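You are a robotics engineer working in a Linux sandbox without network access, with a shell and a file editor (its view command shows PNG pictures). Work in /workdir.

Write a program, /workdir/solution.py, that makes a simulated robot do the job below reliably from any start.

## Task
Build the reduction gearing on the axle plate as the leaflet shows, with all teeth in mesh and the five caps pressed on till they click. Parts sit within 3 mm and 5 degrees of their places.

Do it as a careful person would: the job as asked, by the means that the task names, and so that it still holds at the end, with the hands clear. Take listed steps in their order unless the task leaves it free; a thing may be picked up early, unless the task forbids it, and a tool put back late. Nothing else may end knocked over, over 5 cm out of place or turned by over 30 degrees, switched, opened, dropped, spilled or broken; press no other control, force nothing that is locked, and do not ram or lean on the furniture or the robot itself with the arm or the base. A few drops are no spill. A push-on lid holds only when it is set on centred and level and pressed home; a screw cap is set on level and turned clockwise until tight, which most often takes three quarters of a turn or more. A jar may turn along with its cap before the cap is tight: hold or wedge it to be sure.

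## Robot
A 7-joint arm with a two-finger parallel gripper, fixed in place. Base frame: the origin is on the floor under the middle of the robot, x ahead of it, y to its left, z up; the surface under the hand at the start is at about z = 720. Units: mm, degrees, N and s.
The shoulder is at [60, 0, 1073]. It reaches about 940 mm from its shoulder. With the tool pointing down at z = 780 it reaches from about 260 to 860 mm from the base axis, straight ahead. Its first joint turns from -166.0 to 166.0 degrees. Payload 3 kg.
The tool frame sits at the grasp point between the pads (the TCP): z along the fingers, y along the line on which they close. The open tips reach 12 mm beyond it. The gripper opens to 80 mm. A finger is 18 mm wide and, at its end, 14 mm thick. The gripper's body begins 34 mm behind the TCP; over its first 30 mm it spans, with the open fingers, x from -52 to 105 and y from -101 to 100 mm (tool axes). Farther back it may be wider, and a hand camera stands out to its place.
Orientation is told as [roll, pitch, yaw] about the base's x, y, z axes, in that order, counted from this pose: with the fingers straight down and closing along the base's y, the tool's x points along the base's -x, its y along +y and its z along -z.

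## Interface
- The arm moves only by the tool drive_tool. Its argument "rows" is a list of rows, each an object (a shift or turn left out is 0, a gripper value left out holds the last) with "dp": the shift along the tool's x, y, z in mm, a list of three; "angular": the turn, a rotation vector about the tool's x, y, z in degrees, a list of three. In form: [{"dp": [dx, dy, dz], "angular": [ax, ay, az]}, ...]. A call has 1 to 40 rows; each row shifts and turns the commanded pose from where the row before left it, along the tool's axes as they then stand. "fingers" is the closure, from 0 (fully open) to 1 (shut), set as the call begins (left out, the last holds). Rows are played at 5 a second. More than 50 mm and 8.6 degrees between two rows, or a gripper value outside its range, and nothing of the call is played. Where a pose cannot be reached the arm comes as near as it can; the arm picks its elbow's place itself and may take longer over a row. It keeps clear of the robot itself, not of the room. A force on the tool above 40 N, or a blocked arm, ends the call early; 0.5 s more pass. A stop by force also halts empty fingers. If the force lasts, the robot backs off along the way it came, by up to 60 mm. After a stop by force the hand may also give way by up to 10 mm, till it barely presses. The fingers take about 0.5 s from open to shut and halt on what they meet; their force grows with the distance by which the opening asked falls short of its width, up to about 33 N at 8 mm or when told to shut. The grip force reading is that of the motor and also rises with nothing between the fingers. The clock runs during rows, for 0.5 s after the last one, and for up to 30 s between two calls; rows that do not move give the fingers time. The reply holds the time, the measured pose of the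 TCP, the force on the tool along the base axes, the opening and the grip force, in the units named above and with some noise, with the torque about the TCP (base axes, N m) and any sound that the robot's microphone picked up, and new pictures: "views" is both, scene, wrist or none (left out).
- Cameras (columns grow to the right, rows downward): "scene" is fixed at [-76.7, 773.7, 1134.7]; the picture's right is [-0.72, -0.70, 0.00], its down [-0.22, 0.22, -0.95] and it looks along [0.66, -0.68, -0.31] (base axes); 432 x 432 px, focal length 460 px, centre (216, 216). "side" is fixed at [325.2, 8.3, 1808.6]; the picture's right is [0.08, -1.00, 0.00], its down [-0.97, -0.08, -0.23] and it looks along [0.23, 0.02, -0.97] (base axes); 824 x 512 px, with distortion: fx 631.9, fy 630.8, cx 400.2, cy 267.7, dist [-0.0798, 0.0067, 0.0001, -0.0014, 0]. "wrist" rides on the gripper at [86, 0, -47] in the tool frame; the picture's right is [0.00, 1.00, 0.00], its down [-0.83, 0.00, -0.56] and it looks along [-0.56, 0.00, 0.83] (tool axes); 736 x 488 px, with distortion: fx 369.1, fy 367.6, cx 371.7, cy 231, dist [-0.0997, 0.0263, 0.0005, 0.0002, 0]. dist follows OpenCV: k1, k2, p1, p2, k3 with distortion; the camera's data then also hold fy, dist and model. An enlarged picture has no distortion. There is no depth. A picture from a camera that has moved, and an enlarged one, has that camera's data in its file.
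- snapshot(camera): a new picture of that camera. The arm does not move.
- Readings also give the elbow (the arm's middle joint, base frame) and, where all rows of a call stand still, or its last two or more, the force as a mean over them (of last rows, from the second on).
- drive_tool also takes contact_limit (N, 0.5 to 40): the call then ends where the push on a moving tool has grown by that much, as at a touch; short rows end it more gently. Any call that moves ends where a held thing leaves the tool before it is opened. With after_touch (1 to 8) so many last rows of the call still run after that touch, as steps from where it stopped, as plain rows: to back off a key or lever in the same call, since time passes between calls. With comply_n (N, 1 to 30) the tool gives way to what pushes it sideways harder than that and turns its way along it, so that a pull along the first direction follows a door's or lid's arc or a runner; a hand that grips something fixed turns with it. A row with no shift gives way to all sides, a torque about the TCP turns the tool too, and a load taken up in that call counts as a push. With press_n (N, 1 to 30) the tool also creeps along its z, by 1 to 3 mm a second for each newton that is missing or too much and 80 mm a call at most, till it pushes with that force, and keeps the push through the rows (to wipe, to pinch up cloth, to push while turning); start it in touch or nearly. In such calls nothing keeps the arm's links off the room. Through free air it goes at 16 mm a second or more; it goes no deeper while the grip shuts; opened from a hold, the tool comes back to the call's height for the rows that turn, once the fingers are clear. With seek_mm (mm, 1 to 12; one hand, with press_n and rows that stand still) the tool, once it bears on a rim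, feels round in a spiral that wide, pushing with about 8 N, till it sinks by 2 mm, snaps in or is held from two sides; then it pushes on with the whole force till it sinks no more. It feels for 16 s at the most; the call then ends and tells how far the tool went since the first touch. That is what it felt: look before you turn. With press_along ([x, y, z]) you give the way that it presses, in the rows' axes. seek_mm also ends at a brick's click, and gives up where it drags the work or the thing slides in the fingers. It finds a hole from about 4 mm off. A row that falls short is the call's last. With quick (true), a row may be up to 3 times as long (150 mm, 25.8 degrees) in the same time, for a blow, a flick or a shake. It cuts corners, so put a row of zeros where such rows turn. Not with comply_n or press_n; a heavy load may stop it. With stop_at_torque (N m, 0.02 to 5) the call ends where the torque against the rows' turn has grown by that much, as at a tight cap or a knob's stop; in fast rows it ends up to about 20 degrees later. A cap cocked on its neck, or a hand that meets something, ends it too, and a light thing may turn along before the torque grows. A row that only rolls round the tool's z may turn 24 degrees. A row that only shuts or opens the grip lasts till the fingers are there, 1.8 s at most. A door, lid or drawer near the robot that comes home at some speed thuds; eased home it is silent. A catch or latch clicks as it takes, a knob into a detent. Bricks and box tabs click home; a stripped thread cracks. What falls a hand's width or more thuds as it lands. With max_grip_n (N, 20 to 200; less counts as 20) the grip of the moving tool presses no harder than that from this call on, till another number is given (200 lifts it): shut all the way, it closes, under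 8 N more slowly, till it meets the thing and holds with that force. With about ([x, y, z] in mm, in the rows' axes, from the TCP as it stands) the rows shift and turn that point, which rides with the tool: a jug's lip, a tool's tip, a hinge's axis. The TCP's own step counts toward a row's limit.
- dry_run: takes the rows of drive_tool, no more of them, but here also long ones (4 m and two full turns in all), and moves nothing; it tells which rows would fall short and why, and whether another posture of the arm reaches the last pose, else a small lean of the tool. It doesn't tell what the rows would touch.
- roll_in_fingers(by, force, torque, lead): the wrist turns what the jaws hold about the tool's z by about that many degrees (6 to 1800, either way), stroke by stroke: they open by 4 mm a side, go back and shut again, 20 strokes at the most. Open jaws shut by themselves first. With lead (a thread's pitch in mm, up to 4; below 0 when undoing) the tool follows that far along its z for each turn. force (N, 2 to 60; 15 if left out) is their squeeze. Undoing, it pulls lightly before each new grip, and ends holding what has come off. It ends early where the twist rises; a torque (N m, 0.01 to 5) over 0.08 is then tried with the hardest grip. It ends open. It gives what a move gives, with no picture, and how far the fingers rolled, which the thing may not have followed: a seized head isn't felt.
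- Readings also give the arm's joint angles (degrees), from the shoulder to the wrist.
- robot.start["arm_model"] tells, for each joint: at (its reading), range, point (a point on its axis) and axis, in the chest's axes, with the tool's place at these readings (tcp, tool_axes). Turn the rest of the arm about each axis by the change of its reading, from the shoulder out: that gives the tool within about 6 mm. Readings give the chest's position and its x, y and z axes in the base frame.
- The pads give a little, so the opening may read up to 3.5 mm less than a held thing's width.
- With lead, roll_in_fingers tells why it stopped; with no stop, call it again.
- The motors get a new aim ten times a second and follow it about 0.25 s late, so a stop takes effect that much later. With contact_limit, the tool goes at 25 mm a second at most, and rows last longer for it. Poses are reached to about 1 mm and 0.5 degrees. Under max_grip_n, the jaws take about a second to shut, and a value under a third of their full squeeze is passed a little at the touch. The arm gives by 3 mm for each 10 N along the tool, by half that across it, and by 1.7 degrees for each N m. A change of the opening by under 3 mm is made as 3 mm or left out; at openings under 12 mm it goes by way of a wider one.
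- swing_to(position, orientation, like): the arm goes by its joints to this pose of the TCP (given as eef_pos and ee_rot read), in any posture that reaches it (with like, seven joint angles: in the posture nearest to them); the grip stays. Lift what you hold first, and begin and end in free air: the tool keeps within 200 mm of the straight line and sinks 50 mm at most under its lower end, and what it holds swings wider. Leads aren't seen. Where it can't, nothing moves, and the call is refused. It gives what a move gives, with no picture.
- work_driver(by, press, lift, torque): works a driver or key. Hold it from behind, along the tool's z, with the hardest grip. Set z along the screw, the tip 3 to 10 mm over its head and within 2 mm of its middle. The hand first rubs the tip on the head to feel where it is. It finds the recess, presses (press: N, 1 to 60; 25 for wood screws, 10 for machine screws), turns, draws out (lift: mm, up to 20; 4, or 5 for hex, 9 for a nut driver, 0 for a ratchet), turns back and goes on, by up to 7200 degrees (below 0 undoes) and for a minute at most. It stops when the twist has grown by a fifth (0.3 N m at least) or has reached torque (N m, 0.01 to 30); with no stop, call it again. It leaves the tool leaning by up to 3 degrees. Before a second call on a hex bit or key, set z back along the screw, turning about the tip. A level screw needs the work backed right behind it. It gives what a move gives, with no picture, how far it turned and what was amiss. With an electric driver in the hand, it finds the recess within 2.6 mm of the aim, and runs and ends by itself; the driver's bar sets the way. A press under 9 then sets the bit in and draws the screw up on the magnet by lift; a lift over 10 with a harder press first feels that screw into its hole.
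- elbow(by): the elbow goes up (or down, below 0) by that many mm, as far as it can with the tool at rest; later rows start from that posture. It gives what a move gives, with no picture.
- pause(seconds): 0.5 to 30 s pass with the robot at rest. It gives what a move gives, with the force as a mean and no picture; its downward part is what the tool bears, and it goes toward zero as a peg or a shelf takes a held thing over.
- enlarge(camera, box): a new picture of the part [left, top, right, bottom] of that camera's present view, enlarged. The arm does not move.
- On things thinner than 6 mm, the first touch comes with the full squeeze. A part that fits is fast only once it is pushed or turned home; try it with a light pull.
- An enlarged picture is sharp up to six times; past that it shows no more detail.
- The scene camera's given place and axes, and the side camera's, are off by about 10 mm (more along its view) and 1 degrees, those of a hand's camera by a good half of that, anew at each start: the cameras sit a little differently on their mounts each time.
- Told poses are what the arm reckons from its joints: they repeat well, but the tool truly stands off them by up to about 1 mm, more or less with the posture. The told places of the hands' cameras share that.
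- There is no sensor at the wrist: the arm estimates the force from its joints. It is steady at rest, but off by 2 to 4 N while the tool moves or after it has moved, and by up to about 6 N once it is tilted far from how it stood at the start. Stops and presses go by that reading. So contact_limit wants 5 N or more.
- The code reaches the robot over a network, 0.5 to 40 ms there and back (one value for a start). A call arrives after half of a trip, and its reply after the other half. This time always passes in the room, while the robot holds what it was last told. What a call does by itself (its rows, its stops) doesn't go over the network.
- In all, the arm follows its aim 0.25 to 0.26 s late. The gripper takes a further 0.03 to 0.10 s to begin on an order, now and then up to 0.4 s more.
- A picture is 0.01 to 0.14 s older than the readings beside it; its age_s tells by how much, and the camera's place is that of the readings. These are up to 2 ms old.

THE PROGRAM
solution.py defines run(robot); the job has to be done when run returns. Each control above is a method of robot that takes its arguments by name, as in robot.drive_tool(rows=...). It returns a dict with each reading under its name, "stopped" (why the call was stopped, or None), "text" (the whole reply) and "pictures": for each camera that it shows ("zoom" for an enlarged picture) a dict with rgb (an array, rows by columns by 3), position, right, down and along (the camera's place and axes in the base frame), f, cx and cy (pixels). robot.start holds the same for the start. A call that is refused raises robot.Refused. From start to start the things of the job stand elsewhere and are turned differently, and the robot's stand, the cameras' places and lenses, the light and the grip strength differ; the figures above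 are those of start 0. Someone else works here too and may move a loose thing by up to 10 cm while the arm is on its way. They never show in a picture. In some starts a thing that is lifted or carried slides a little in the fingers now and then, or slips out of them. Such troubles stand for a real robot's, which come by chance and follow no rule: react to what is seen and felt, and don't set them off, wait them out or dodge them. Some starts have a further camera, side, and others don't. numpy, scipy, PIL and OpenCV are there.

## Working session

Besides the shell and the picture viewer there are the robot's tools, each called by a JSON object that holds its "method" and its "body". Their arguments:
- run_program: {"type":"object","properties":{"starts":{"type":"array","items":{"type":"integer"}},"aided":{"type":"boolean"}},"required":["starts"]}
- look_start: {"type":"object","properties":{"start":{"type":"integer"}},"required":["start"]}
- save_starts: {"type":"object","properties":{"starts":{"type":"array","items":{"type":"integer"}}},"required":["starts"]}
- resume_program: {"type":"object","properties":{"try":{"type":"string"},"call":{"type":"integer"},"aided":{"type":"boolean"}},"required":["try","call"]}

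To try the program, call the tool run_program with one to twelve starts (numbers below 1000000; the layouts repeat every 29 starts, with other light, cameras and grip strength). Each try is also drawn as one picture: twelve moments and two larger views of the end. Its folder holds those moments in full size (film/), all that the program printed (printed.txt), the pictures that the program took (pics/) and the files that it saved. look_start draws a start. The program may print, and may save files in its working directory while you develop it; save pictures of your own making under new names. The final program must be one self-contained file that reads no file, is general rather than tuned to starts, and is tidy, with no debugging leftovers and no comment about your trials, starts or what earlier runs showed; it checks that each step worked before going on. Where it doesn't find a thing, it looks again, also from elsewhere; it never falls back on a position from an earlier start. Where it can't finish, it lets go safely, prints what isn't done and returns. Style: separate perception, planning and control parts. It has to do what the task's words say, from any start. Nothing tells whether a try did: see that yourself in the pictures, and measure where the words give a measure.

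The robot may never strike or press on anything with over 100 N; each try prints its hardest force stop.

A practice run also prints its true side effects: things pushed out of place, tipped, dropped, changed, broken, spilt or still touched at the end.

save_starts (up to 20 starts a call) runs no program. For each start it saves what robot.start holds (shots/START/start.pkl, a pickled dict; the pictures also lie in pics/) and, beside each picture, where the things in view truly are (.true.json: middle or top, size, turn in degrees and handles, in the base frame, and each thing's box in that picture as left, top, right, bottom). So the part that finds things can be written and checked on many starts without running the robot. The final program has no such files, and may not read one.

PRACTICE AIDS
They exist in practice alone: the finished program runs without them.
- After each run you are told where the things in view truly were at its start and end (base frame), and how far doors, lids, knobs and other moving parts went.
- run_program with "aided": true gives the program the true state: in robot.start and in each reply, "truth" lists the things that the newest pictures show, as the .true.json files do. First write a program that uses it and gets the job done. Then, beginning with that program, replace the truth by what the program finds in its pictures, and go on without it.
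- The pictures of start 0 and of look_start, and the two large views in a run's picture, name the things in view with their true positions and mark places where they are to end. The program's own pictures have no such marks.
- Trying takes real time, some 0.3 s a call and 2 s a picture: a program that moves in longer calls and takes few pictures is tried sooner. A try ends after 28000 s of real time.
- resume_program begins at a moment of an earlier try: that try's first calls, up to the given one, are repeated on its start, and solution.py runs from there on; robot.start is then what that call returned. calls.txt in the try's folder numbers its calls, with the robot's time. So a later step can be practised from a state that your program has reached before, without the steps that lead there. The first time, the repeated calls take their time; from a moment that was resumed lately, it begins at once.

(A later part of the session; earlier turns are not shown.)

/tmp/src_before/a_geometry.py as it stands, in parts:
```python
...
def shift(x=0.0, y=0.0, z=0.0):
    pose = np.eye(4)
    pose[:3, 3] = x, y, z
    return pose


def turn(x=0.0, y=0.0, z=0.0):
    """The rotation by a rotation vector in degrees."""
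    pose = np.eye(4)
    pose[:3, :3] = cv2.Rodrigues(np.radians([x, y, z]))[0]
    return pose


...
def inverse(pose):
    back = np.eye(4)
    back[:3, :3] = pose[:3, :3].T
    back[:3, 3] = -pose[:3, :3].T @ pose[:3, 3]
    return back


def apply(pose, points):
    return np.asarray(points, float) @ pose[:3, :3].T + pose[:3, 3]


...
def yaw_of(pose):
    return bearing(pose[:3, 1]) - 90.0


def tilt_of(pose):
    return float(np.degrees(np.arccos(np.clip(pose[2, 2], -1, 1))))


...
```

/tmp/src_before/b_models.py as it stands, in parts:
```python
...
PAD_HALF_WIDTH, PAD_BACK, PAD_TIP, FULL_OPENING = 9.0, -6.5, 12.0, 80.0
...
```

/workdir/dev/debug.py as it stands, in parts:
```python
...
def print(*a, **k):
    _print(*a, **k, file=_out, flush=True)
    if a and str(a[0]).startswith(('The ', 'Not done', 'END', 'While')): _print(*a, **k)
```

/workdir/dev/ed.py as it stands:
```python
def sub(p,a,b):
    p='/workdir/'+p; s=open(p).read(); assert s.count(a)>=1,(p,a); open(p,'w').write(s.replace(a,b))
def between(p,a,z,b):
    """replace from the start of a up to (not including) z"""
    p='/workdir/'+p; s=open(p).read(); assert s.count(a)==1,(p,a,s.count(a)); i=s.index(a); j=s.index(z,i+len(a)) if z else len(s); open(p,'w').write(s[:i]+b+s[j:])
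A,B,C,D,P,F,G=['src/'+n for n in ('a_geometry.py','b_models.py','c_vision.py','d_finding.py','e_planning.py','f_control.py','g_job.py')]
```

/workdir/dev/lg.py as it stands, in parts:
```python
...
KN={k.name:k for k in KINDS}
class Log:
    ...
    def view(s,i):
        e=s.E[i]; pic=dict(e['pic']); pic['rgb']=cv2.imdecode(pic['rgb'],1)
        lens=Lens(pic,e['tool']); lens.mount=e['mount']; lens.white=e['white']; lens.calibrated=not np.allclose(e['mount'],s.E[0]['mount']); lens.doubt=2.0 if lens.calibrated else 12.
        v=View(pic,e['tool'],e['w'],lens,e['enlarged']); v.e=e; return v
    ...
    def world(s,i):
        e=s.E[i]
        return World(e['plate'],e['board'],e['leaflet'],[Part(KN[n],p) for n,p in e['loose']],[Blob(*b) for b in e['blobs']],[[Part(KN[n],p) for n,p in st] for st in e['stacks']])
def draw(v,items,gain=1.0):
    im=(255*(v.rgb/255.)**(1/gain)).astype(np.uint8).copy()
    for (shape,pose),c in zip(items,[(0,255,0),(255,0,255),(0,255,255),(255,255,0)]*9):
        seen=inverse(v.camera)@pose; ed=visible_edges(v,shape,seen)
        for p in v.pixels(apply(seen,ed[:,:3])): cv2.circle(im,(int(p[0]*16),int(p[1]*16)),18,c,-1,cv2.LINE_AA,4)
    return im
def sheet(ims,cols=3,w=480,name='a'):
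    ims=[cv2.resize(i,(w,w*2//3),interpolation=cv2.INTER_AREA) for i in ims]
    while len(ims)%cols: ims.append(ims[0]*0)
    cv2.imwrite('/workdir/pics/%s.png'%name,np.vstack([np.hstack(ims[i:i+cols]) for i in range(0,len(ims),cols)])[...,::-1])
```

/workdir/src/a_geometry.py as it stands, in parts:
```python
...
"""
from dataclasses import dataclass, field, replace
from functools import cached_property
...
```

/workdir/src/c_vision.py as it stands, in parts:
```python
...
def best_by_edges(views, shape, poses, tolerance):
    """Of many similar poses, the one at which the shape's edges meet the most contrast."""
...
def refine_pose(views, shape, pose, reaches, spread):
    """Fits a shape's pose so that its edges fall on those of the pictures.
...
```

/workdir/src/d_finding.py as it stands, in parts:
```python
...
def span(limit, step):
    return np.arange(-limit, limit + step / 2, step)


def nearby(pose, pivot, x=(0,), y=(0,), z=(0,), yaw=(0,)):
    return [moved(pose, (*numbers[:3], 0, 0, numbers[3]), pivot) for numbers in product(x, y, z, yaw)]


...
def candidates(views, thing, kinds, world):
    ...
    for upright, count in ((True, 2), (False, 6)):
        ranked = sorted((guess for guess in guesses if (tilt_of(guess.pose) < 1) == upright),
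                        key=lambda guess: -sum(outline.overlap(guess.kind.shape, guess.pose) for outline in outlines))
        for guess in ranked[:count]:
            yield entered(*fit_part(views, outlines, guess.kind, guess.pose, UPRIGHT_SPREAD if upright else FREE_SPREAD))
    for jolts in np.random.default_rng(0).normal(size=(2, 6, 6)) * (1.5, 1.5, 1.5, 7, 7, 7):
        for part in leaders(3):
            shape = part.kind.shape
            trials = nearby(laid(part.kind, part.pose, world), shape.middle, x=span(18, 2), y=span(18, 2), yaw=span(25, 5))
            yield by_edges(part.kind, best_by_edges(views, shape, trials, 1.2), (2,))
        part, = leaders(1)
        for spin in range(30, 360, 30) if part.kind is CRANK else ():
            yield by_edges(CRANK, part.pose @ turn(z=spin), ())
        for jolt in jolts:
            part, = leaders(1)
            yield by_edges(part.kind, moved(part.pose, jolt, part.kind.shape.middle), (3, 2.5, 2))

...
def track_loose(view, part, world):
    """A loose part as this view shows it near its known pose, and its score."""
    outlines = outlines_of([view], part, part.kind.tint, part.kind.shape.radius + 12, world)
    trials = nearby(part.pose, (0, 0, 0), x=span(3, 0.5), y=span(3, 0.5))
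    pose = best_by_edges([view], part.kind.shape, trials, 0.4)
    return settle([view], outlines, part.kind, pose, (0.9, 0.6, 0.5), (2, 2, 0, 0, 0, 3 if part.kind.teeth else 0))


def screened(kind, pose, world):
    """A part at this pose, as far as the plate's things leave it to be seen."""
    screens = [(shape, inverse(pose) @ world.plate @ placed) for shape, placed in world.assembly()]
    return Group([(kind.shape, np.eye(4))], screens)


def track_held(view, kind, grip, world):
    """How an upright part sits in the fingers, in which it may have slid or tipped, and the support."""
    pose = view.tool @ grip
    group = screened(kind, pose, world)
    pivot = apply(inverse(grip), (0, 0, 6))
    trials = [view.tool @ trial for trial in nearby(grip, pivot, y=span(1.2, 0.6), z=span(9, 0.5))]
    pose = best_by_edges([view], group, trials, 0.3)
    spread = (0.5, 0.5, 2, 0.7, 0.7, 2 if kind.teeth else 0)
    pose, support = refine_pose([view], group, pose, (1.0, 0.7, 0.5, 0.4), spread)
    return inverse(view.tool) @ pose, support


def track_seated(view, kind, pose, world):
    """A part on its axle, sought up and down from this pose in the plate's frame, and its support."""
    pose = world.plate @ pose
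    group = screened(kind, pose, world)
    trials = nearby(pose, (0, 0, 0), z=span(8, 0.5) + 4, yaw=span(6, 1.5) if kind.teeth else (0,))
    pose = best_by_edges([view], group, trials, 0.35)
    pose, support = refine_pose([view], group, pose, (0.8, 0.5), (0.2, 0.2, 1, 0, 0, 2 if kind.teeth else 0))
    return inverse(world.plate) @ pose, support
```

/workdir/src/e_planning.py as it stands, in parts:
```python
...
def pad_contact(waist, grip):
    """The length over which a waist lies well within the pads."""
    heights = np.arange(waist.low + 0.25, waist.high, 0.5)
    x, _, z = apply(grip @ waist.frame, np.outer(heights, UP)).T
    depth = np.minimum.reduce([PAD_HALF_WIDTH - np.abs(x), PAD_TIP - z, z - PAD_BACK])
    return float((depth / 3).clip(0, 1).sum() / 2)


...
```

```bash
cd /workdir && for s in 2 9; do echo "=== $s"; grep -B42 "doesn't go down" runs/019_start$s/out.txt | cut -c1-130 | grep -v inspect| head -34; done
```

```text
=== 2
  down [ 0.6  0.5 51. ] 50.0 4.0 [-2.1  1.1  0.1] 17.3
#114   held [-0.1   0.2   0.16] [-0.1 -0.1  0.6] 0.37 17.3
#115   held [-0.01 -0.01  0.95] [ 0.   0.  -0.3] 0.35 17.3
#116   plate [0.2  0.08 0.07] 720.1 -87.75 0.76
  down [ 0.2  0.5 49.9] 48.9 4.0 [-1.8 -0.1  1.6] 17.3
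#117   held [-0.09  0.03 -1.  ] [-0.1 -0.1  0.3] 0.37 17.3
#118   held [-0.2   0.08  1.55] [-0.1 -0.1  0.2] 0.32 17.3
#119   plate [-0.14 -0.03  0.  ] 720.1 -87.73 0.75
  down [-0.   0.7 48.9] 47.9 4.0 [-0.7  0.7 -0.2] 17.3
#120   held [-0.01  0.05 -0.13] [-0.  -0.   0.1] 0.37 17.3
#121   held [-0.02  0.01 -0.27] [-0.1  0.1 -0.1] 0.34 17.3
#122   plate [-0.05 -0.03 -0.05] 720.1 -87.79 0.75
  down [-0.3  0.6 49.8] 48.8 4.0 [-1.4  2.   1.1] 17.3
#123   held [-0.05  0.07  0.15] [-0.2 -0.  -0.2] 0.37 17.3
#124   held [-0.03 -0.01  0.02] [-0.1  0.  -0.2] 0.36 17.3
#125   plate [-0.09  0.23  0.  ] 720.1 -87.75 0.74
  down [ 0.3  0.6 49.2] 48.2 4.0 [-1.   1.7 -0.6] 17.3
#126   held [-0.16  0.02 -1.06] [-0.2 -0.2  0. ] 0.38 17.3
#127   held [0.22 0.16 0.68] [-0.1  0.3  0.2] 0.35 17.3
#128   plate [ 0.13 -0.3   0.09] 720.2 -87.8 0.79
  down [ 0.6  1.  50.1] 49.1 4.0 [-0.9  0.4  1. ] 17.3
#129   held [-0.03 -0.09 -0.89] [-0.2 -0.  -0.6] 0.38 17.3
#130   held [-0.11  0.28  2.76] [ 0.1 -0.2 -0.4] 0.36 17.3
#131   plate [0.09 0.15 0.01] 720.2 -87.8 0.77
  down [-0.   0.2 47.3] 46.3 4.0 [-0.2  0.8  0.4] 17.3
#132   held [ 0.02 -0.15 -1.54] [ 0.1  0.  -0.2] 0.35 17.3
#133   held [ 0.05 -0.02 -0.11] [-0.2 -0.  -0.3] 0.38 17.3
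#134   plate [-0.12 -0.21  0.04] 720.2 -87.84 0.76
  down [-0.2  0.1 49.7] 48.7 4.0 [-1.3  1.   0.1] 17.3
#135   held [-0.17  0.14  1.58] [-0.4 -0.2  0.1] 0.39 17.3
#136   held [ 0.    0.69 -1.06] [-0.   0.   0.4] 0.32 17.3
#137   plate [ 0.03 -0.    0.02] 720.2 -87.77 0.77
  down [-0.2  0.1 49.2] 48.2 4.0 [-1.3  1.1  0.2] 17.3
#138   held [-0.09 -0.65  1.03] [-0.1 -0.1 -0.3] 0.4 17.3
=== 9
  grasp True 5.8 45.3 [ 0.   0.  18.6] 0 6.9
#128   pregrasp [ 0.05  0.06 -0.  ] 0.1 1.9
  grip 26.4 [ 0.17  0.59 -0.  ]
  STOP stopped in row 24: the held thing left the tool; the commanded pose is now the measured one [759.7, 64.9, 750.5] [-0.4, 0.7
The blue gear for axle 5: the blue gear is no longer between the fingers; looking again.
STEP blue gear 4
#141 #142 #143 plate [638.1  64.9 720.2] -88.68 0.66
  grasp True 5.8 45.3 [ 0.   0.  18.6] 0 6.9
#146   pregrasp [-0.01  0.13 -0.  ] 0.0 1.88
  grip 26.4 [ 0.04  0.54 -0.1 ]
  carried [-12.   1.  11.  -0. -10.   1.   7.] [ 0.3 -0.1 -0.1]
#147   held [ 0.05 -0.07 -0.15] [-0.1  0.  -0. ] 0.89 26.4
#148   plate [ 0.06 -0.   -0.21] 720.0 -88.89 0.43
  down [ 0.  -0.1  1.2] 0.2 4.0 [-2.2  0.5  1.3] 26.4
#149   plate [-0.02  0.15 -0.  ] 720.0 -88.83 0.54
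  seated [0.05 0.02 0.  ] -0.1 0.86
STEP hand crank 0
  grasp True 2.8 36 [ 0.   0.  33.8] 0 15.3
#150   pregrasp [-0.23  0.12 -0.  ] -0.0 1.62
  grip 17.2 [ 0.1  -0.12  0.35]
  carried [ 42.   9. -42.  -2.  37.   7. -24.] [-0.1 -0.4  0.3]
#151   held [0.18 0.63 9.35] [ 0.1  0.2 -0.1] 0.32 17.2
#152   plate [-0.37 -0.44 -0.02] 719.9 -88.41 0.4
  down [ 0.5 -0.4 25.3] 24.3 4.0 [-1.3  0.1 -1.5] 16.8
#153   held [-0.08  0.33 -0.84] [ 0.2 -0.1  0.2] 0.27 16.8
  down [ 0.8 -0.7 25.1] 24.1 4.0 [-1.5  1.4  0.1] 16.8
#154   held [0.05 1.04 2.71] [0.  0.  0.3] 0.34 16.8
  down [-0.4 -0.8 22.2] 21.2 4.0 [-1.7  1.2 -0.2] 16.8
#155   held [ 0.03 -1.27 -8.79] [0.1 0.1 0.3] 0.29 16.8
  down [-0.5 -0.6 21.8] 20.8 4.0 [-2.2 -0.4 -1.6] 16.8
#156   held [ 0.06 -0.72 -4.97] [0.1 0.1 0.3] 0.29 16.8
  down [-0.1 -0.4 21.6] 20.6 4.0 [-1.  -0.4 -1.1] 16.8
#157   held [-0.05 -1.09 -7.28] [-0.1 -0.   0.1] 0.29 16.8
  down [-0.  -1.2 21.4] 20.4 4.0 [-0.8  0.6 -0.9] 16.8
```

```bash
cd /workdir && grep -B8 -m1 "#114" runs/019_start2/out.txt | cut -c1-150; python - <<'E'
import sys; sys.path.insert(0,'/workdir/dev')
from lg import *
ims=[]
for run,idx in (('019_start2',(112,114,130)),('019_start9',(151,153,157))):
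    L=Log(run)
    for i in idx:
        v=L.view(i); n,g=v.e['held']
        print(i,v.tool[:3,3].round(1),round(yaw_of(v.tool)),[t for t in v.e['truth'] if t['name']==n], apply(v.tool@g,KN[n].shape.middle).round(1))
        ims.append(draw(v,[(KN[n].shape,v.tool@g)],1.8))
sheet(ims,3,600)
E
```

```text
STEP hand crank 0
  grasp True 2.6 36 [ 0.   0.  33.8] 0 15.3
#111   pregrasp [-0.03  0.18 -0.  ] 0.0 1.64
  grip 18.0 [-0.24 -0.21 -0.35]
  carried [-12.   1.  11.  -1.  -8.   1.   6.] [ 1.1  0.2 -0.3]
#112   held [0.07 1.72 9.05] [-0.2  0.1  1. ] 0.36 17.3
#113   plate [-0.01 -0.5   0.23] 720.0 -87.77 0.73
  down [ 0.6  0.5 51. ] 50.0 4.0 [-2.1  1.1  0.1] 17.3
#114   held [-0.1   0.2   0.16] [-0.1 -0.1  0.6] 0.37 17.3
112 [596.3 156.4 839. ] -268 [{'name': 'hand crank', 'centre': [595.0, 171.0, 822.0], 'size': [53.0, 28.0, 58.0], 'yaw': -87.0, 'tilt': 13, 'foot_top_z': [787.0, 857.0]}] [595.7 169.1 833.7]
114 [597.8 156.4 835.6] -266 [{'name': 'hand crank', 'centre': [596.0, 171.0, 819.0], 'size': [53.0, 28.0, 58.0], 'yaw': -85.0, 'tilt': 13, 'foot_top_z': [784.0, 854.0]}] [595.6 169.  821.1]
130 [597.3 158.3 848.4] -267 [{'name': 'hand crank', 'centre': [596.0, 173.0, 832.0], 'size': [53.0, 28.0, 58.0], 'yaw': -86.0, 'tilt': 13, 'foot_top_z': [797.0, 867.0]}] [595.3 171.4 833.7]
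151 [630.2 116.3 840.2] -87 [{'name': 'hand crank', 'centre': [630.0, 129.0, 818.0], 'size': [53.0, 28.0, 58.0], 'yaw': -91.0, 'tilt': 36, 'foot_top_z': [779.0, 858.0]}] [629.5 128.9 834.1]
153 [629.9 115.9 810.8] -87 [{'name': 'hand crank', 'centre': [632.0, 119.0, 788.0], 'size': [53.0, 28.0, 58.0], 'yaw': -127.0, 'tilt': 74, 'foot_top_z': [753.0, 824.0]}] [629.9 128.5 795.4]
157 [628.1 116.1 809.9] -94 [{'name': 'hand crank', 'centre': [630.0, 118.0, 788.0], 'size': [53.0, 28.0, 58.0], 'yaw': -146.0, 'tilt': 79, 'foot_top_z': [754.0, 822.0]}] [630.6 128.7 791.8]
```

View /workdir/pics/a.png

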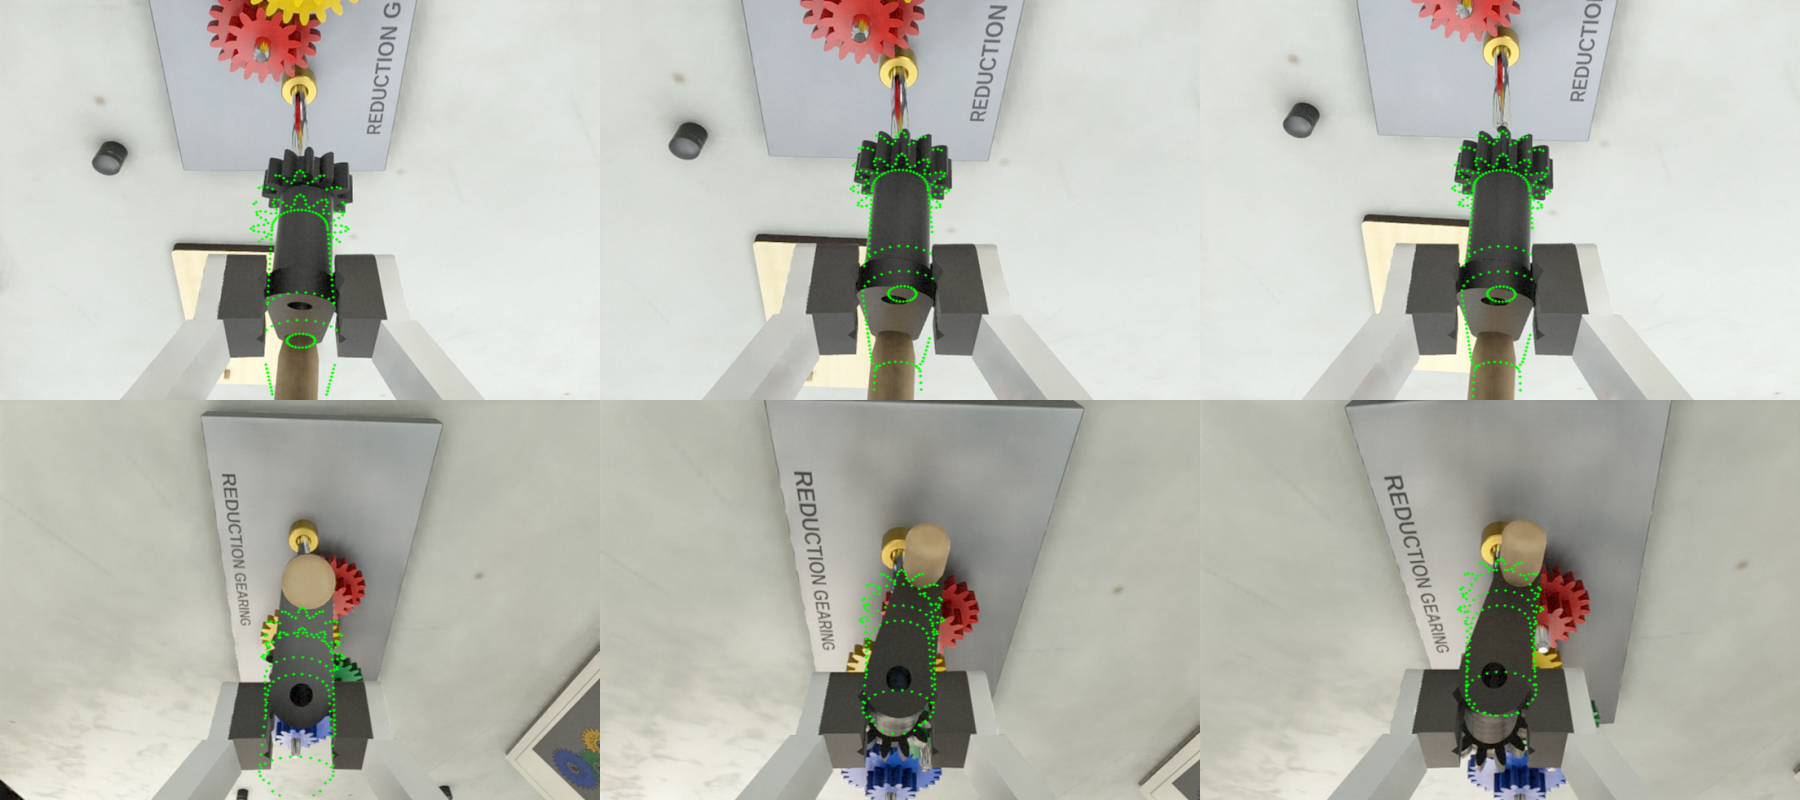

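```bash
cd /workdir && cat > dev/hv.py <<'E'
import sys; sys.path.insert(0,'/workdir/dev')
from lg import *
def held_views(pat):
    for d in sorted(glob.glob('/workdir/runs/%s*/log.pkl'%pat)):
        run=d.split('/')[-2]; L=Log(run)
        for i,e in enumerate(L.E):
            if e['tag']=='check_grip' and L.E[i-1]['tag']=='pick':
                n,g=e['held']; m=apply(e['tool']@g,KN[n].shape.middle)
                T=[t for t in e['truth'] if t['name']==n and np.linalg.norm(t['centre']-m)<30]
                if T: yield run,L,i,n,T[0],np.array(T[0]['centre'])-m
if __name__=='__main__':
    import collections; S=collections.defaultdict(list)
    for run,L,i,n,t,d in held_views(sys.argv[1]):
        l=next(l for l in open(L.dir+'/out.txt') if l.startswith('#%d '%i)); s=float(l.split()[-2])
        if t['tilt']>1 or np.linalg.norm(d)>2.2: print(run,n,t['tilt'],d.round(1),l.strip())
        else: S[n].append(s)
    for n in S: print(n,np.percentile(S[n],(0,10,50,100)).round(2),len(S[n]))
E
python dev/hv.py '01[789]'; grep -B14 "doesn't go down" runs/019_start10/out.txt | cut -c1-130 | head -12
```

```text
017_start1 green gear 0 [-0.2 -0.4 -4.4] #117   held [-0.14 -0.29  4.89] [-0.1 -0.1  0. ] 0.79 25.8
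017_start1 axle cap 0 [ 0.8 -0.3  2.5] #129   held [-0.01 -0.02 -1.14] [-0.  0.  0.] 0.42 14.0
018_start11 short spacer 0 [-0.3  0.5 -3. ] #54   held [ 0.16  0.02 -0.43] [-0.  0. -0.] 0.94 14.8
018_start11 short spacer 0 [-0.9  0.  -2.9] #58   held [ 0.22  0.01 -0.47] [-0. -0. -0.] 0.93 14.8
018_start11 medium spacer 0 [-1.4 -0.2 -2.8] #74   held [ 0.38  0.01 -0.29] [-0.   0.2 -0. ] 0.94 15.1
018_start11 long spacer 0 [-0.8 -0.6 -3.4] #96   held [ 0.13  0.02 -0.3 ] [ 0.   0.2 -0. ] 0.94 15.1
018_start11 red gear 0 [-0.6 -0.  -3.4] #104   held [-0.2   0.03  0.2 ] [-0.   0.3  0.2] 0.86 25.8
018_start11 yellow gear 0 [-0.9 -0.3 -5.3] #108   held [-0.    0.07  1.96] [0.1 0.2 0.2] 0.89 25.8
018_start11 green gear 0 [-0.2  0.  -3.3] #112   held [-0.21 -0.01 -0.49] [ 0.1  0.4 -0. ] 0.79 25.8
018_start11 blue gear 0 [-0.3 -0.3 -3. ] #116   held [-0.24  0.02 -0.1 ] [-0.   0.5  0.2] 0.85 25.8
018_start11 hand crank 0 [-0.6 -0.2 -2.2] #123   held [ 0.31  0.14 -0.49] [-0.2  0.3  0.3] 0.69 17.1
018_start13 short spacer 180 [ 1.   1.  -0.5] #87   held [-0.05 -0.24  0.36] [ 0.  0. -0.] 0.96 14.3
018_start3 short spacer 0 [-2.2 -0.7  0.1] #54   held [ 0.13  0.11 -1.66] [ 0.1 -0.5 -0. ] 0.67 14.2
018_start3 short spacer 0 [-2.3 -1.2  0. ] #58   held [ 0.1   0.13 -1.36] [ 0.  -0.3 -0. ] 0.67 14.2
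018_start3 medium spacer 0 [-2.3 -0.2 -0.1] #82   held [ 0.05  0.08 -1.63] [ 0.  -0.3  0. ] 0.67 14.4
018_start3 long spacer 0 [-2.9 -0.1 -0.6] #92   held [0.02 0.13 0.15] [-0.   0.3  0. ] 0.6 15.1
018_start3 long spacer 0 [-2.5 -0.1  0.3] #146   held [ 0.02  0.15 -0.11] [-0.1  0.3  0. ] 0.62 15.1
018_start3 extra long spacer 0 [-3.2 -0.   0.5] #153   held [ 0.03 -0.01 -1.58] [ 0.2 -0.4 -0. ] 0.62 15.1
018_start3 red gear 0 [-2.9 -0.9 -2. ] #163   held [0.24 0.14 1.25] [ 0.  -0.4 -0.4] 0.58 26.2
018_start3 yellow gear 0 [-2.3 -0.2 -0.1] #173   held [ 1.14  0.11 -1.75] [ 0.  -0.3 -0.1] 0.9 26.2
018_start3 green gear 0 [-2.3 -0.6  0.3] #177   held [ 1.06  0.1  -1.74] [ 0.  -0.3  0. ] 0.82 26.2
018_start3 blue gear 0 [-2.9 -0.3  0.1] #181   held [ 1.25  0.19 -1.75] [-0.1 -0.4  0.2] 0.88 26.2
018_start3 hand crank 1 [-2.7  0.1  1.3] #188   held [-0.07  0.15  8.99] [0.2 0.  0.2] 0.34 16.8
018_start3 axle cap 0 [-3.2 -0.5  0.6] #197   held [ 0.03  0.04 -1.2 ] [ 0.  -0.1 -0. ] 0.49 14.2
018_start3 axle cap 0 [ 3.3 -0.6  1.3] #201   held [ 0.03 -0.04 -1.35] [ 0.1 -0.1 -0. ] 0.36 14.2
018_start3 axle cap 0 [ 3.1 -0.2  1.1] #240   held [ 0.02 -0.05 -1.55] [ 0.1 -0.1  0. ] 0.39 14.2
018_start3 axle cap 0 [3.1 0.1 1.1] #297   held [ 0.05 -0.01 -1.46] [ 0.  -0.1  0. ] 0.35 14.2
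018_start3 axle cap 0 [ 3.7 -0.4  1.3] #357   held [ 0.02 -0.08 -1.33] [ 0.1 -0.1  0. ] 0.4 13.9
018_start3 axle cap 0 [2.8 0.2 1.2] #465   held [ 0.06  0.02 -1.39] [ 0.  -0.2  0. ] 0.43 14.2
018_start5 short spacer 0 [ 0.1 -1.3 -5. ] #54   held [ 0.01  0.2  -0.12] [0.1 0.2 0. ] 0.94 15.2
018_start6 red gear 0 [ 0.3 -2.2 -2.9] #81   held [ 0.98 -0.31  2.68] [-0.4 -0.2  1.7] 0.89 26.0
018_start7 short spacer 0 [-0.2 -0.3 -3.4] #55   held [ 0.16  1.18 -0.05] [ 0.2  0.  -0. ] 0.92 14.2
019_start11 axle cap 0 [-1.6  0.1  1.5] #161   held [ 0.05  0.03 -0.22] [-0.1 -0.2  0. ] 0.77 14.2
019_start2 hand crank 13 [ -0.7   1.9 -11.7] #112   held [0.07 1.72 9.05] [-0.2  0.1  1. ] 0.36 17.3
019_start5 extra long spacer 30 [ 0.9  7.2 -8.5] #117   held [ 0.03 -1.05 -4.3 ] [-0.  0. -0.] 0.31 14.4
019_start5 extra long spacer 180 [0.9 0.1 0.2] #171   held [ 0.13 -0.26  0.06] [ 0.1  0.1 -0. ] 0.98 15.2
019_start6 short spacer 0 [-0.4 -0.3 -2.4] #58   held [-0.01  0.22  1.53] [-0.  -0.1 -0. ] 0.96 14.2
019_start6 medium spacer 180 [-0.4  0.1  0.1] #90   held [-0.    0.22  0.04] [0. 0. 0.] 0.95 14.4
019_start6 red gear 0 [ 0.1 -1.  -5.9] #102   held [-0.16  0.24  6.19] [ 0.1 -0.3 -0. ] 0.94 25.8
019_start6 yellow gear 0 [ 0.4 -0.2 -3.2] #106   held [0.04 0.19 3.25] [ 0.  -0.   0.1] 0.94 25.8
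019_start9 long spacer 180 [-0.7 -0.5 -0.1] #109   held [ 0.2   0.02 -0.37] [-0.2  0.2  0. ] 0.98 15.5
019_start9 hand crank 36 [  0.5   0.1 -16.1] #151   held [0.18 0.63 9.35] [ 0.1  0.2 -0.1] 0.32 17.2
short spacer [0.9  0.91 0.96 0.99] 28
medium spacer [0.91 0.93 0.96 0.99] 14
long spacer [0.93 0.93 0.96 0.99] 14
extra long spacer [0.91 0.92 0.96 0.99] 15
red gear [0.84 0.85 0.9  0.96] 13
yellow gear [0.85 0.88 0.92 0.97] 14
blue gear [0.84 0.86 0.9  0.93] 15
hand crank [0.61 0.64 0.7  0.85] 14
axle cap [0.29 0.52 0.79 0.9 ] 69
green gear [0.79 0.82 0.88 0.95] 14
  down [1.  3.3 9.8] 9.1 4.0 [ 0.7  0.5 -0.3] 13.9
#160   held [0.04 0.44 0.  ] [-0.1  0.   0. ] 0.83 13.9
#161   held [ 0.01 -0.14 -0.01] [-0.  0.  0.] 0.86 13.9
#162   plate [-0.22  0.06  0.09] 720.7 -192.97 0.71
  down [1.5 2.6 9.2] 8.5 4.0 [-0.2  0.7  0.1] 13.9
#163   held [ 0.07 -0.24 -0.03] [ 0.1  0.  -0. ] 0.85 13.9
#164   held [ 0.05  0.11 -0.03] [ 0.1  0.  -0. ] 0.86 13.9
#165   plate [ 0.12  0.05 -0.2 ] 720.5 -192.98 0.75
  down [ 1.3  3.1 10.2] 9.7 4.0 [-1.3  0.9 -0.4] 13.9
#166   held [-0.03  0.   -0.06] [0.1 0.1 0. ] 0.9 13.9
#167   held [ 0.1  -0.23  0.05] [-0.  0.  0.] 0.82 13.9
#168   plate [-0.16 -0.05 -0.  ] 720.5 -192.97 0.72
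```

```bash
cd /workdir && grep -A40 -m1 "STEP axle cap 4" runs/019_start10/out.txt | cut -c1-130 | grep -v "held\|plate"; tail -32 runs/019_start10/out.txt | cut -c1-130| grep -v inspect; echo; grep -h carried runs/019*/out.txt | awk '{print}' | python3 -c "
import sys,re,numpy as np
R=[[float(x) for x in re.findall(r'-?\d+\.\d*',l)] for l in sys.stdin]; R=np.array(R)
print(len(R)); print(R[(np.abs(R[:,:7]).max(1)>25)|(np.linalg.norm(R[:,7:],axis=1)>1.5)])"; grep -h "held" runs/019*/out.txt | awk '$(NF-1)<0.6 && $NF<14.6' | head -20
```

```text
STEP axle cap 4
  grasp True 4.6 33 [ 0.   0.  13.8] 0 8.7
#136   pregrasp [0.6  0.21 0.  ] -0.0 1.92
  grip 13.9 [-0.03 -0.31  0.1 ]
  carried [-1.  0.  1. -0.  0.  0.  1.] [ 0.4  2.9 -0.5]
  down [1.2 3.3 9.8] 8.8 4.0 [-0.5  0.  -0.4] 13.9
  down [ 1.2  3.  10. ] 9.0 4.0 [-0.2  1.1  1.5] 13.9
  down [1.3 2.8 9.7] 8.7 4.0 [-0.4  0.6 -1.3] 13.9
  down [1.1 2.5 9.8] 8.8 4.0 [ 0.8  0.8 -0.4] 13.9
  down [1.  2.6 9.5] 8.5 4.0 [-2.3 -0.1  5.3] 13.9
  down [1.  2.8 9.8] 8.9 4.0 [-0.5  0.9 -0.5] 13.9
  down [ 1.4  2.7 10.1] 9.2 4.0 [-0.2  1.   0.7] 13.9
  down [1.  3.3 9.8] 9.1 4.0 [ 0.7  0.5 -0.3] 13.9
  down [1.5 2.6 9.2] 8.5 4.0 [-0.2  0.7  0.1] 13.9
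  down [1.  3.3 9.8] 9.1 4.0 [ 0.7  0.5 -0.3] 13.9
#160   held [0.04 0.44 0.  ] [-0.1  0.   0. ] 0.83 13.9
#161   held [ 0.01 -0.14 -0.01] [-0.  0.  0.] 0.86 13.9
#162   plate [-0.22  0.06  0.09] 720.7 -192.97 0.71
  down [1.5 2.6 9.2] 8.5 4.0 [-0.2  0.7  0.1] 13.9
#163   held [ 0.07 -0.24 -0.03] [ 0.1  0.  -0. ] 0.85 13.9
#164   held [ 0.05  0.11 -0.03] [ 0.1  0.  -0. ] 0.86 13.9
#165   plate [ 0.12  0.05 -0.2 ] 720.5 -192.98 0.75
  down [ 1.3  3.1 10.2] 9.7 4.0 [-1.3  0.9 -0.4] 13.9
#166   held [-0.03  0.   -0.06] [0.1 0.1 0. ] 0.9 13.9
#167   held [ 0.1  -0.23  0.05] [-0.  0.  0.] 0.82 13.9
#168   plate [-0.16 -0.05 -0.  ] 720.5 -192.97 0.72
  down [1.4 3.5 9.9] 9.3 4.0 [-1.  -0.6  0.1] 13.9
#169   held [ 0.01  0.19 -0.16] [0.1 0.1 0. ] 0.9 13.9
The axle cap for axle 5: it doesn't go down its axle; looking again.
STEP axle cap 4
  set down [435. 375. 733.] [ 0.1  0.  13. ] 1 0.2
   at [-0.1  0.3  0.6]
#184 #185 #186 plate [501.  171.6 720.2] -193.09 0.63
  grasp True 4.6 33 [ 0.   0.  13.8] 0 8.7
#187   pregrasp [0.1  0.47 0.  ] -0.0 1.87
  grip 13.8 [-0.01 -0.   -0.5 ]
  carried [ 21.   1. -18.  -0.  13.   1.  -9.] [-0.2  0.1  0.1]
#188   held [ 0.06  0.06 -0.31] [ 0.1 -0.   0. ] 0.89 13.8
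#189   plate [-0.44  0.04  0.32] 720.6 -193.03 0.72
  down [0.5 0.2 2.1] 1.2 4.0 [ 0.   0.7 -0.1] 13.8
#190   plate [-0.09  0.04  0.02] 720.6 -192.92 0.6
  seated [ 0.01 -0.03  1.48] -0.0 0.8
  HEARD snap [428.8, 197.2, 809.5] 1435.2
  press 0.9 -0.1 [-3.4 -1.5 17. ] 1 5
END left 0 views 191 real 2583 cpu 206

156
[[-4.70e+01  8.00e+00  4.10e+01 -3.00e+00 -4.30e+01  7.00e+00  3.10e+01
  -7.00e-01  2.00e-01 -9.00e-01]
 [ 2.00e+00 -0.00e+00 -2.00e+00  1.00e+00  2.00e+00 -0.00e+00 -2.00e+00
  -1.50e+00 -2.50e+00  9.00e-01]
 [-1.00e+00  0.00e+00  1.00e+00 -0.00e+00  0.00e+00  0.00e+00  1.00e+00
   4.00e-01  2.90e+00 -5.00e-01]
 [-5.00e+01  5.00e+00  4.40e+01 -1.00e+00 -3.20e+01  3.00e+00  2.30e+01
  -7.00e-01 -8.00e-01 -8.00e-01]
 [ 4.00e+00  0.00e+00 -4.00e+00 -0.00e+00  2.00e+00 -0.00e+00 -1.00e+00
  -4.00e-01  5.00e-01 -1.50e+00]
 [ 5.10e+01  2.00e+00 -4.80e+01 -0.00e+00  1.50e+01  0.00e+00 -1.10e+01
  -8.00e-01 -0.00e+00 -1.00e-01]
 [ 3.00e+00  0.00e+00 -3.00e+00  0.00e+00  1.00e+00 -0.00e+00 -0.00e+00
  -1.50e+00 -5.00e-01 -1.10e+00]
 [-3.10e+01  4.00e+00  3.00e+01 -1.00e+00 -2.70e+01  3.00e+00  1.80e+01
  -3.00e-01 -1.00e-01 -5.00e-01]
 [-2.60e+01  3.00e+00  2.50e+01 -1.00e+00 -2.10e+01  2.00e+00  1.50e+01
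   6.00e-01  1.00e-01 -1.10e+00]
 [-2.90e+01  3.00e+00  2.80e+01 -1.00e+00 -2.60e+01  3.00e+00  1.80e+01
  -6.00e-01 -1.00e-01  4.00e-01]
 [-1.90e+01  1.00e+00  1.80e+01 -0.00e+00 -1.40e+01  1.00e+00  1.00e+01
  -1.40e+00 -7.00e-01 -7.00e-01]
 [-2.60e+01  3.00e+00  2.40e+01 -1.00e+00 -2.30e+01  2.00e+00  1.60e+01
  -5.00e-01  6.00e-01 -6.00e-01]
 [-1.50e+01  1.00e+00  1.40e+01 -1.00e+00 -1.10e+01  2.00e+00  8.00e+00
   1.20e+00 -1.60e+00  2.00e-01]
 [ 5.40e+01  1.40e+01 -5.20e+01 -3.00e+00  4.50e+01  1.00e+01 -3.10e+01
  -3.00e-01 -1.00e+00 -3.00e-01]
 [-2.40e+01  2.00e+00  2.30e+01 -0.00e+00 -2.00e+01  2.00e+00  1.40e+01
  -1.80e+00 -5.00e-01  8.00e-01]
 [ 2.90e+01  3.00e+00 -2.60e+01 -1.00e+00  2.80e+01  3.00e+00 -2.00e+01
   3.00e-01 -3.00e-01 -3.00e-01]
 [-3.50e+01  4.00e+00  3.20e+01 -1.00e+00 -2.90e+01  3.00e+00  2.10e+01
  -4.00e-01 -1.00e-01  0.00e+00]
 [-3.40e+01  8.00e+00  2.00e+01  1.20e+01 -1.37e+02 -3.00e+01  1.13e+02
   1.30e+00 -1.10e+00 -8.00e-01]
 [ 2.40e+01  6.00e+00 -2.90e+01 -1.00e+00  1.80e+01  3.00e+00 -1.50e+01
  -3.00e-01 -8.00e-01  3.00e-01]
 [-5.10e+01  8.00e+00  4.60e+01 -2.00e+00 -3.40e+01  5.00e+00  2.40e+01
   1.10e+00 -0.00e+00 -2.00e-01]
 [-4.10e+01  7.00e+00  3.70e+01 -2.00e+00 -3.70e+01  5.00e+00  2.60e+01
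   6.00e-01 -0.00e+00 -2.20e+00]
 [ 2.60e+01  3.00e+00 -2.40e+01 -1.00e+00  2.60e+01  3.00e+00 -1.80e+01
  -1.00e-01  0.00e+00 -0.00e+00]
 [-2.90e+01  4.00e+00  2.70e+01 -2.00e+00 -2.80e+01  4.00e+00  1.90e+01
   5.00e-01  0.00e+00 -8.00e-01]
 [-3.50e+01  5.00e+00  3.30e+01 -1.00e+00 -2.70e+01  4.00e+00  1.90e+01
   0.00e+00 -1.00e-01  3.00e-01]
 [-2.70e+01  3.00e+00  2.60e+01 -1.00e+00 -2.30e+01  2.00e+00  1.60e+01
  -1.00e-01  0.00e+00 -1.00e-01]
 [ 2.60e+01  4.00e+00 -2.60e+01 -1.00e+00  2.90e+01  4.00e+00 -1.90e+01
  -1.00e-01 -0.00e+00 -5.00e-01]
 [-1.90e+01  2.00e+00  1.90e+01 -0.00e+00 -2.00e+01  1.00e+00  1.30e+01
  -1.30e+00 -1.00e-01 -9.00e-01]
 [-1.80e+01  2.00e+00  1.80e+01 -1.00e+00 -1.80e+01  2.00e+00  1.10e+01
   1.20e+00 -1.50e+00 -2.00e-01]
 [-2.80e+01  4.00e+00  2.60e+01 -1.00e+00 -2.80e+01  3.00e+00  1.90e+01
   1.00e-01 -0.00e+00 -2.00e-01]
 [-3.90e+01  8.00e+00  3.90e+01 -2.00e+00 -3.80e+01  7.00e+00  2.50e+01
  -1.00e-01  1.00e-01  2.00e-01]
 [ 4.20e+01  9.00e+00 -4.20e+01 -2.00e+00  3.70e+01  7.00e+00 -2.40e+01
  -1.00e-01 -4.00e-01  3.00e-01]
 [ 5.00e+00  1.00e+00 -4.00e+00 -0.00e+00  8.00e+00  0.00e+00 -5.00e+00
   2.00e-01  3.00e-01 -2.80e+00]]
  STOP stopped in row 16: the held thing left the tool; the commanded pose is now the measured one [648.0, 116.3, 749.0] [0.4, 0.1, 0.9]
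  STOP stopped in row 32: the held thing left the tool; the commanded pose is now the measured one [688.6, 127.9, 762.0] [1.9, -0.4, 0.3]
  STOP stopped in row 13: the held thing left the tool; the commanded pose is now the measured one [494.4, 61.7, 746.8] [-1.2, 0.2, -0.1]
  STOP stopped in row 13: the held thing left the tool; the commanded pose is now the measured one [388.2, -113.2, 752.1] [-2.0, 0.4, -0.2]
  STOP stopped in row 37: the held thing left the tool; the commanded pose is now the measured one [501.3, 291.0, 772.1] [-3.0, 0.5, -1.7]
#117   held [ 0.03 -1.05 -4.3 ] [-0.  0. -0.] 0.31 14.4
#119   held [-0.03  1.29  7.17] [-0.1 -0.1  0. ] 0.21 14.1
#120   held [0.02 1.52 7.21] [-0.  0. -0.] 0.3 14.1
#122   held [-0.07  1.23  4.52] [-0.  -0.1  0. ] 0.28 14.1
#123   held [0.03 1.38 7.42] [ 0.1  0.  -0. ] 0.28 14.1
#125   held [0.01 1.08 7.63] [-0.   0.1  0. ] 0.27 14.1
#126   held [0.11 1.23 7.34] [-0.2  0.1 -0. ] 0.3 14.1
#128   held [0.05 1.31 8.96] [-0.1  0.1  0. ] 0.25 14.1
#129   held [-0.03  1.16  7.2 ] [-0. -0.  0.] 0.24 14.1
#131   held [0.04 1.48 8.99] [ 0.2  0.1 -0. ] 0.26 14.1
#132   held [-0.01  1.62  7.47] [0. 0. 0.] 0.25 14.1
#134   held [-0.01  1.27  7.22] [-0.  0.  0.] 0.22 14.1
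#135   held [-0.06  0.64  8.68] [-0.  0.  0.] 0.27 14.1
#137   held [-0.    1.13  8.25] [-0.1 -0.1 -0. ] 0.29 14.1
#138   held [0.03 1.14 7.53] [-0.1  0.1 -0. ] 0.33 14.1
```

```bash
cd /workdir && python - <<'E'
import sys; sys.path.insert(0,'dev')
from ed import *
between(D,'def track_held','def track_seated','''def track_held(view, kind, grip, world):
    """How a part sits in the fingers, in which it may have slid and tipped, and the support."""
    group = screened(kind, view.tool @ grip, world)
    view = copy(view)
    view.tool = np.eye(4)

    def fitted(trials, tolerance, reaches, spread):
        pose = best_by_edges([view], group, trials, tolerance)
        return refine_pose([view], group, pose, (*reaches, 1.0, 0.7, 0.5, 0.4), spread)

    slid = fitted(nearby(grip, y=span(1.2, 0.6), z=span(9, 0.5)), 0.3, (), (0.5, 0.5, 2, 0.7, 0.7, 2 * bool(kind.teeth)))
    if slid[1] > (0.6 if kind.tint == "black" else 0.8):
        return slid
    tips = (shift(z=PAD_TIP) @ turn(y=tip) @ shift(z=-PAD_TIP) @ grip for tip in span(60, 5))
    tipped = max((fitted(nearby(pose, x=span(9, 1), z=span(12, 1) + 7), 0.6, (2.0, 1.5), (2, 0.5, 2, 1.5, 5, 3))
                  for pose in tips), key=lambda fit: fit[1])
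    return tipped if tipped[1] > slid[1] + 0.1 else slid


''')
sub(D,'''def nearby(pose, pivot, x=(0,), y=(0,), z=(0,), yaw=(0,)):''','''def nearby(pose, pivot=(0, 0, 0), x=(0,), y=(0,), z=(0,), yaw=(0,)):''')
sub(D,", (0, 0, 0), x=span",", x=span"); sub(D,", (0, 0, 0), z=span",", z=span")
sub(A,"from dataclasses","from copy import copy\nfrom dataclasses")
E
cat > dev/th.py <<'E'
import sys; sys.path.insert(0,'/workdir/dev')
from lg import *
ims=[]
for a in sys.argv[1:]:
    run,idx=a.split(':'); L=Log(run); g0=None
    for i in map(int,idx.split(',')):
        v=L.view(i); n,g=v.e['held']; g0=g if g0 is None else g0; t=time.time()
        g2,s=track_held(v,KN[n],g0,L.world(i)); m=apply(v.tool@g2,KN[n].shape.middle)
        T=min([t for t in v.e['truth'] if t['name']==n],key=lambda t:np.linalg.norm(t['centre']-m))
        print(i,n,T['centre'],T['tilt'],'->',m.round(1),round(tilt_of(v.tool@g2)),round(s,2),'%.0fs'%(time.time()-t),'contact',round(pad_contact(KN[n].waists[0],g2),1))
        ims.append(draw(v,[(KN[n].shape,v.tool@g2)],1.8))
sheet(ims,3,500)
E
OMP_NUM_THREADS=1 python dev/th.py 019_start2:112,114 019_start9:151,153 019_start5:117,120
```

```text
112 hand crank [595.0, 171.0, 822.0] 13 -> [594.3 169.  824.6] 0 0.37 2s contact 7.1
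114 hand crank [596.0, 171.0, 819.0] 13 -> [595.6 168.9 821.3] 0 0.36 2s contact 7.3
151 hand crank [630.0, 129.0, 818.0] 36 -> [630.1 128.1 817.7] 36 0.78 2s contact 3.9
153 hand crank [632.0, 119.0, 788.0] 74 -> [629.9 119.  804.8] 10 0.42 2s contact 2.2
117 extra long spacer [520.0, 111.0, 815.0] 30 -> [519.6 111.  814.6] 30 0.97 1s contact 5.6
120 extra long spacer [519.0, 110.0, 811.0] 33 -> [518.6 109.7 810.8] 33 0.98 1s contact 5.8
```

View /workdir/pics/a.png

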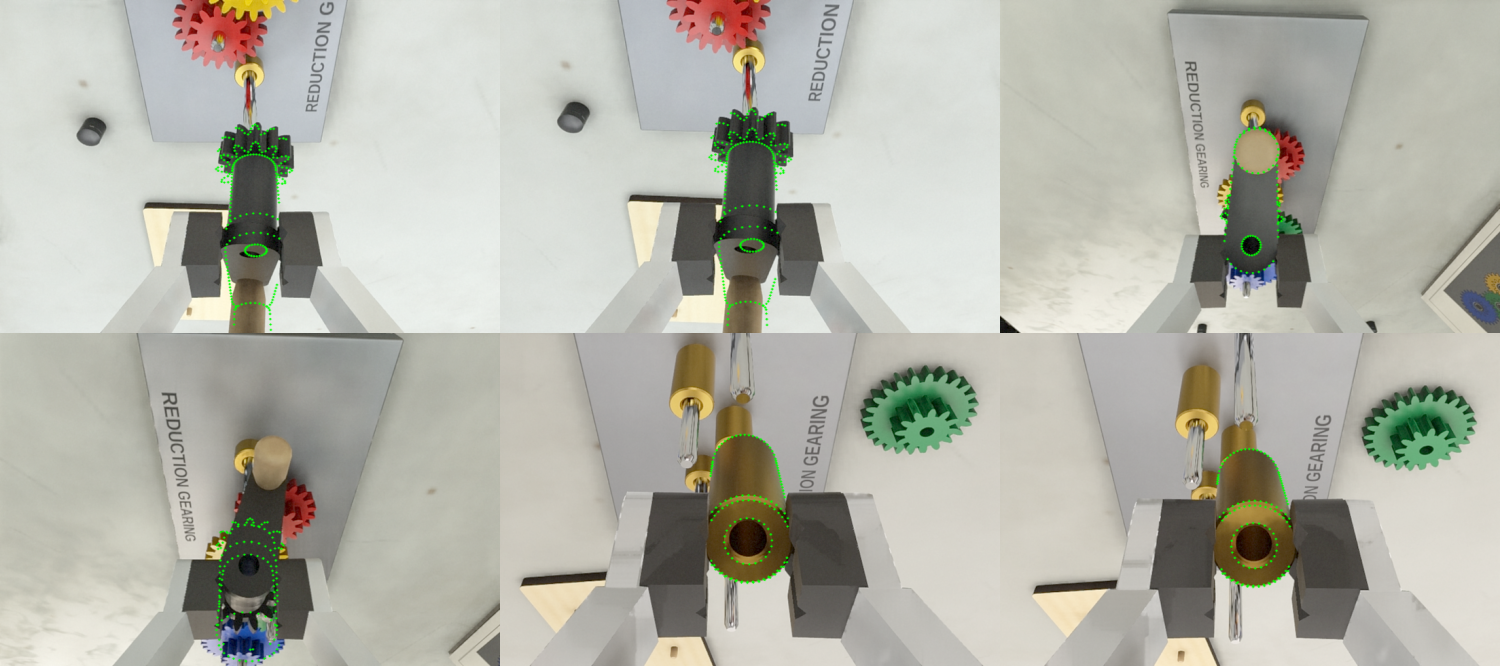

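```bash
cd /workdir && OMP_NUM_THREADS=1 python - <<'E'
import sys; sys.path.insert(0,'/workdir/dev')
from lg import *
L=Log('019_start2'); v=L.view(112); n,grip=v.e['held']; kind=KN[n]; w=L.world(112)
group = screened(kind, v.tool @ grip, w); view=copy(v); view.tool=np.eye(4); ims=[]
for tip in span(20,5):
    pose=shift(z=PAD_TIP) @ turn(y=tip) @ shift(z=-PAD_TIP) @ grip
    p0=best_by_edges([view], group, nearby(pose, x=span(9, 1), z=span(12, 1) + 7), 0.6)
    p,s=refine_pose([view], group, p0, (2,1.5, 1.0, 0.7, 0.5, 0.4), (2, 0.5, 2, 1.5, 5, 3))
    print(tip,(p0-pose)[:3,3],apply(v.tool@p,kind.shape.middle).round(1),round(tilt_of(v.tool@p)),round(s,2))
T=shift(595.3,171.3,822.3)@turn(z=-87)
for tip in (13,-13):
    p0=inverse(v.tool)@T@turn(y=tip)@shift(*-kind.shape.middle)
    p,s=refine_pose([view], group, p0, (2,1.5, 1.0, 0.7, 0.5, 0.4), (2, 0.5, 2, 1.5, 5, 3))
    print(tip,apply(v.tool@p,kind.shape.middle).round(1),round(tilt_of(v.tool@p)),round(s,2),Rotation.from_matrix(p[:3,:3]@grip[:3,:3].T).as_rotvec(degrees=True).round(1))
    ims+=[draw(view,[(kind.shape,p)],1.8)]
sheet(ims,2,800)
E
```

```text
-20.0 [-6.  0. -2.] [595.7 172.2 839.8] 21 0.23
-15.0 [-7.  0.  0.] [595.4 173.9 836.4] 13 0.25
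-10.0 [9. 0. 2.] [596.1 159.2 833.6] 11 0.34
-5.0 [-7.  0. 16.] [595.2 175.7 818.7] 5 0.26
0.0 [-1.  0. 13.] [595.4 169.5 820.7] 1 0.29
5.0 [-4.  0. 13.] [595.  173.1 820. ] 6 0.37
10.0 [-3.  0. 11.] [595.  172.5 820.5] 11 0.43
15.0 [3. 0. 8.] [595.3 168.5 822. ] 13 0.43
20.0 [9. 0. 5.] [596.  161.7 824. ] 19 0.36
13 [595.2 171.  822.3] 14 0.25 [ -0.9 -14.2  -1.3]
-13 [594.7 171.  821.1] 12 0.69 [-2.7 12.   1.2]
```

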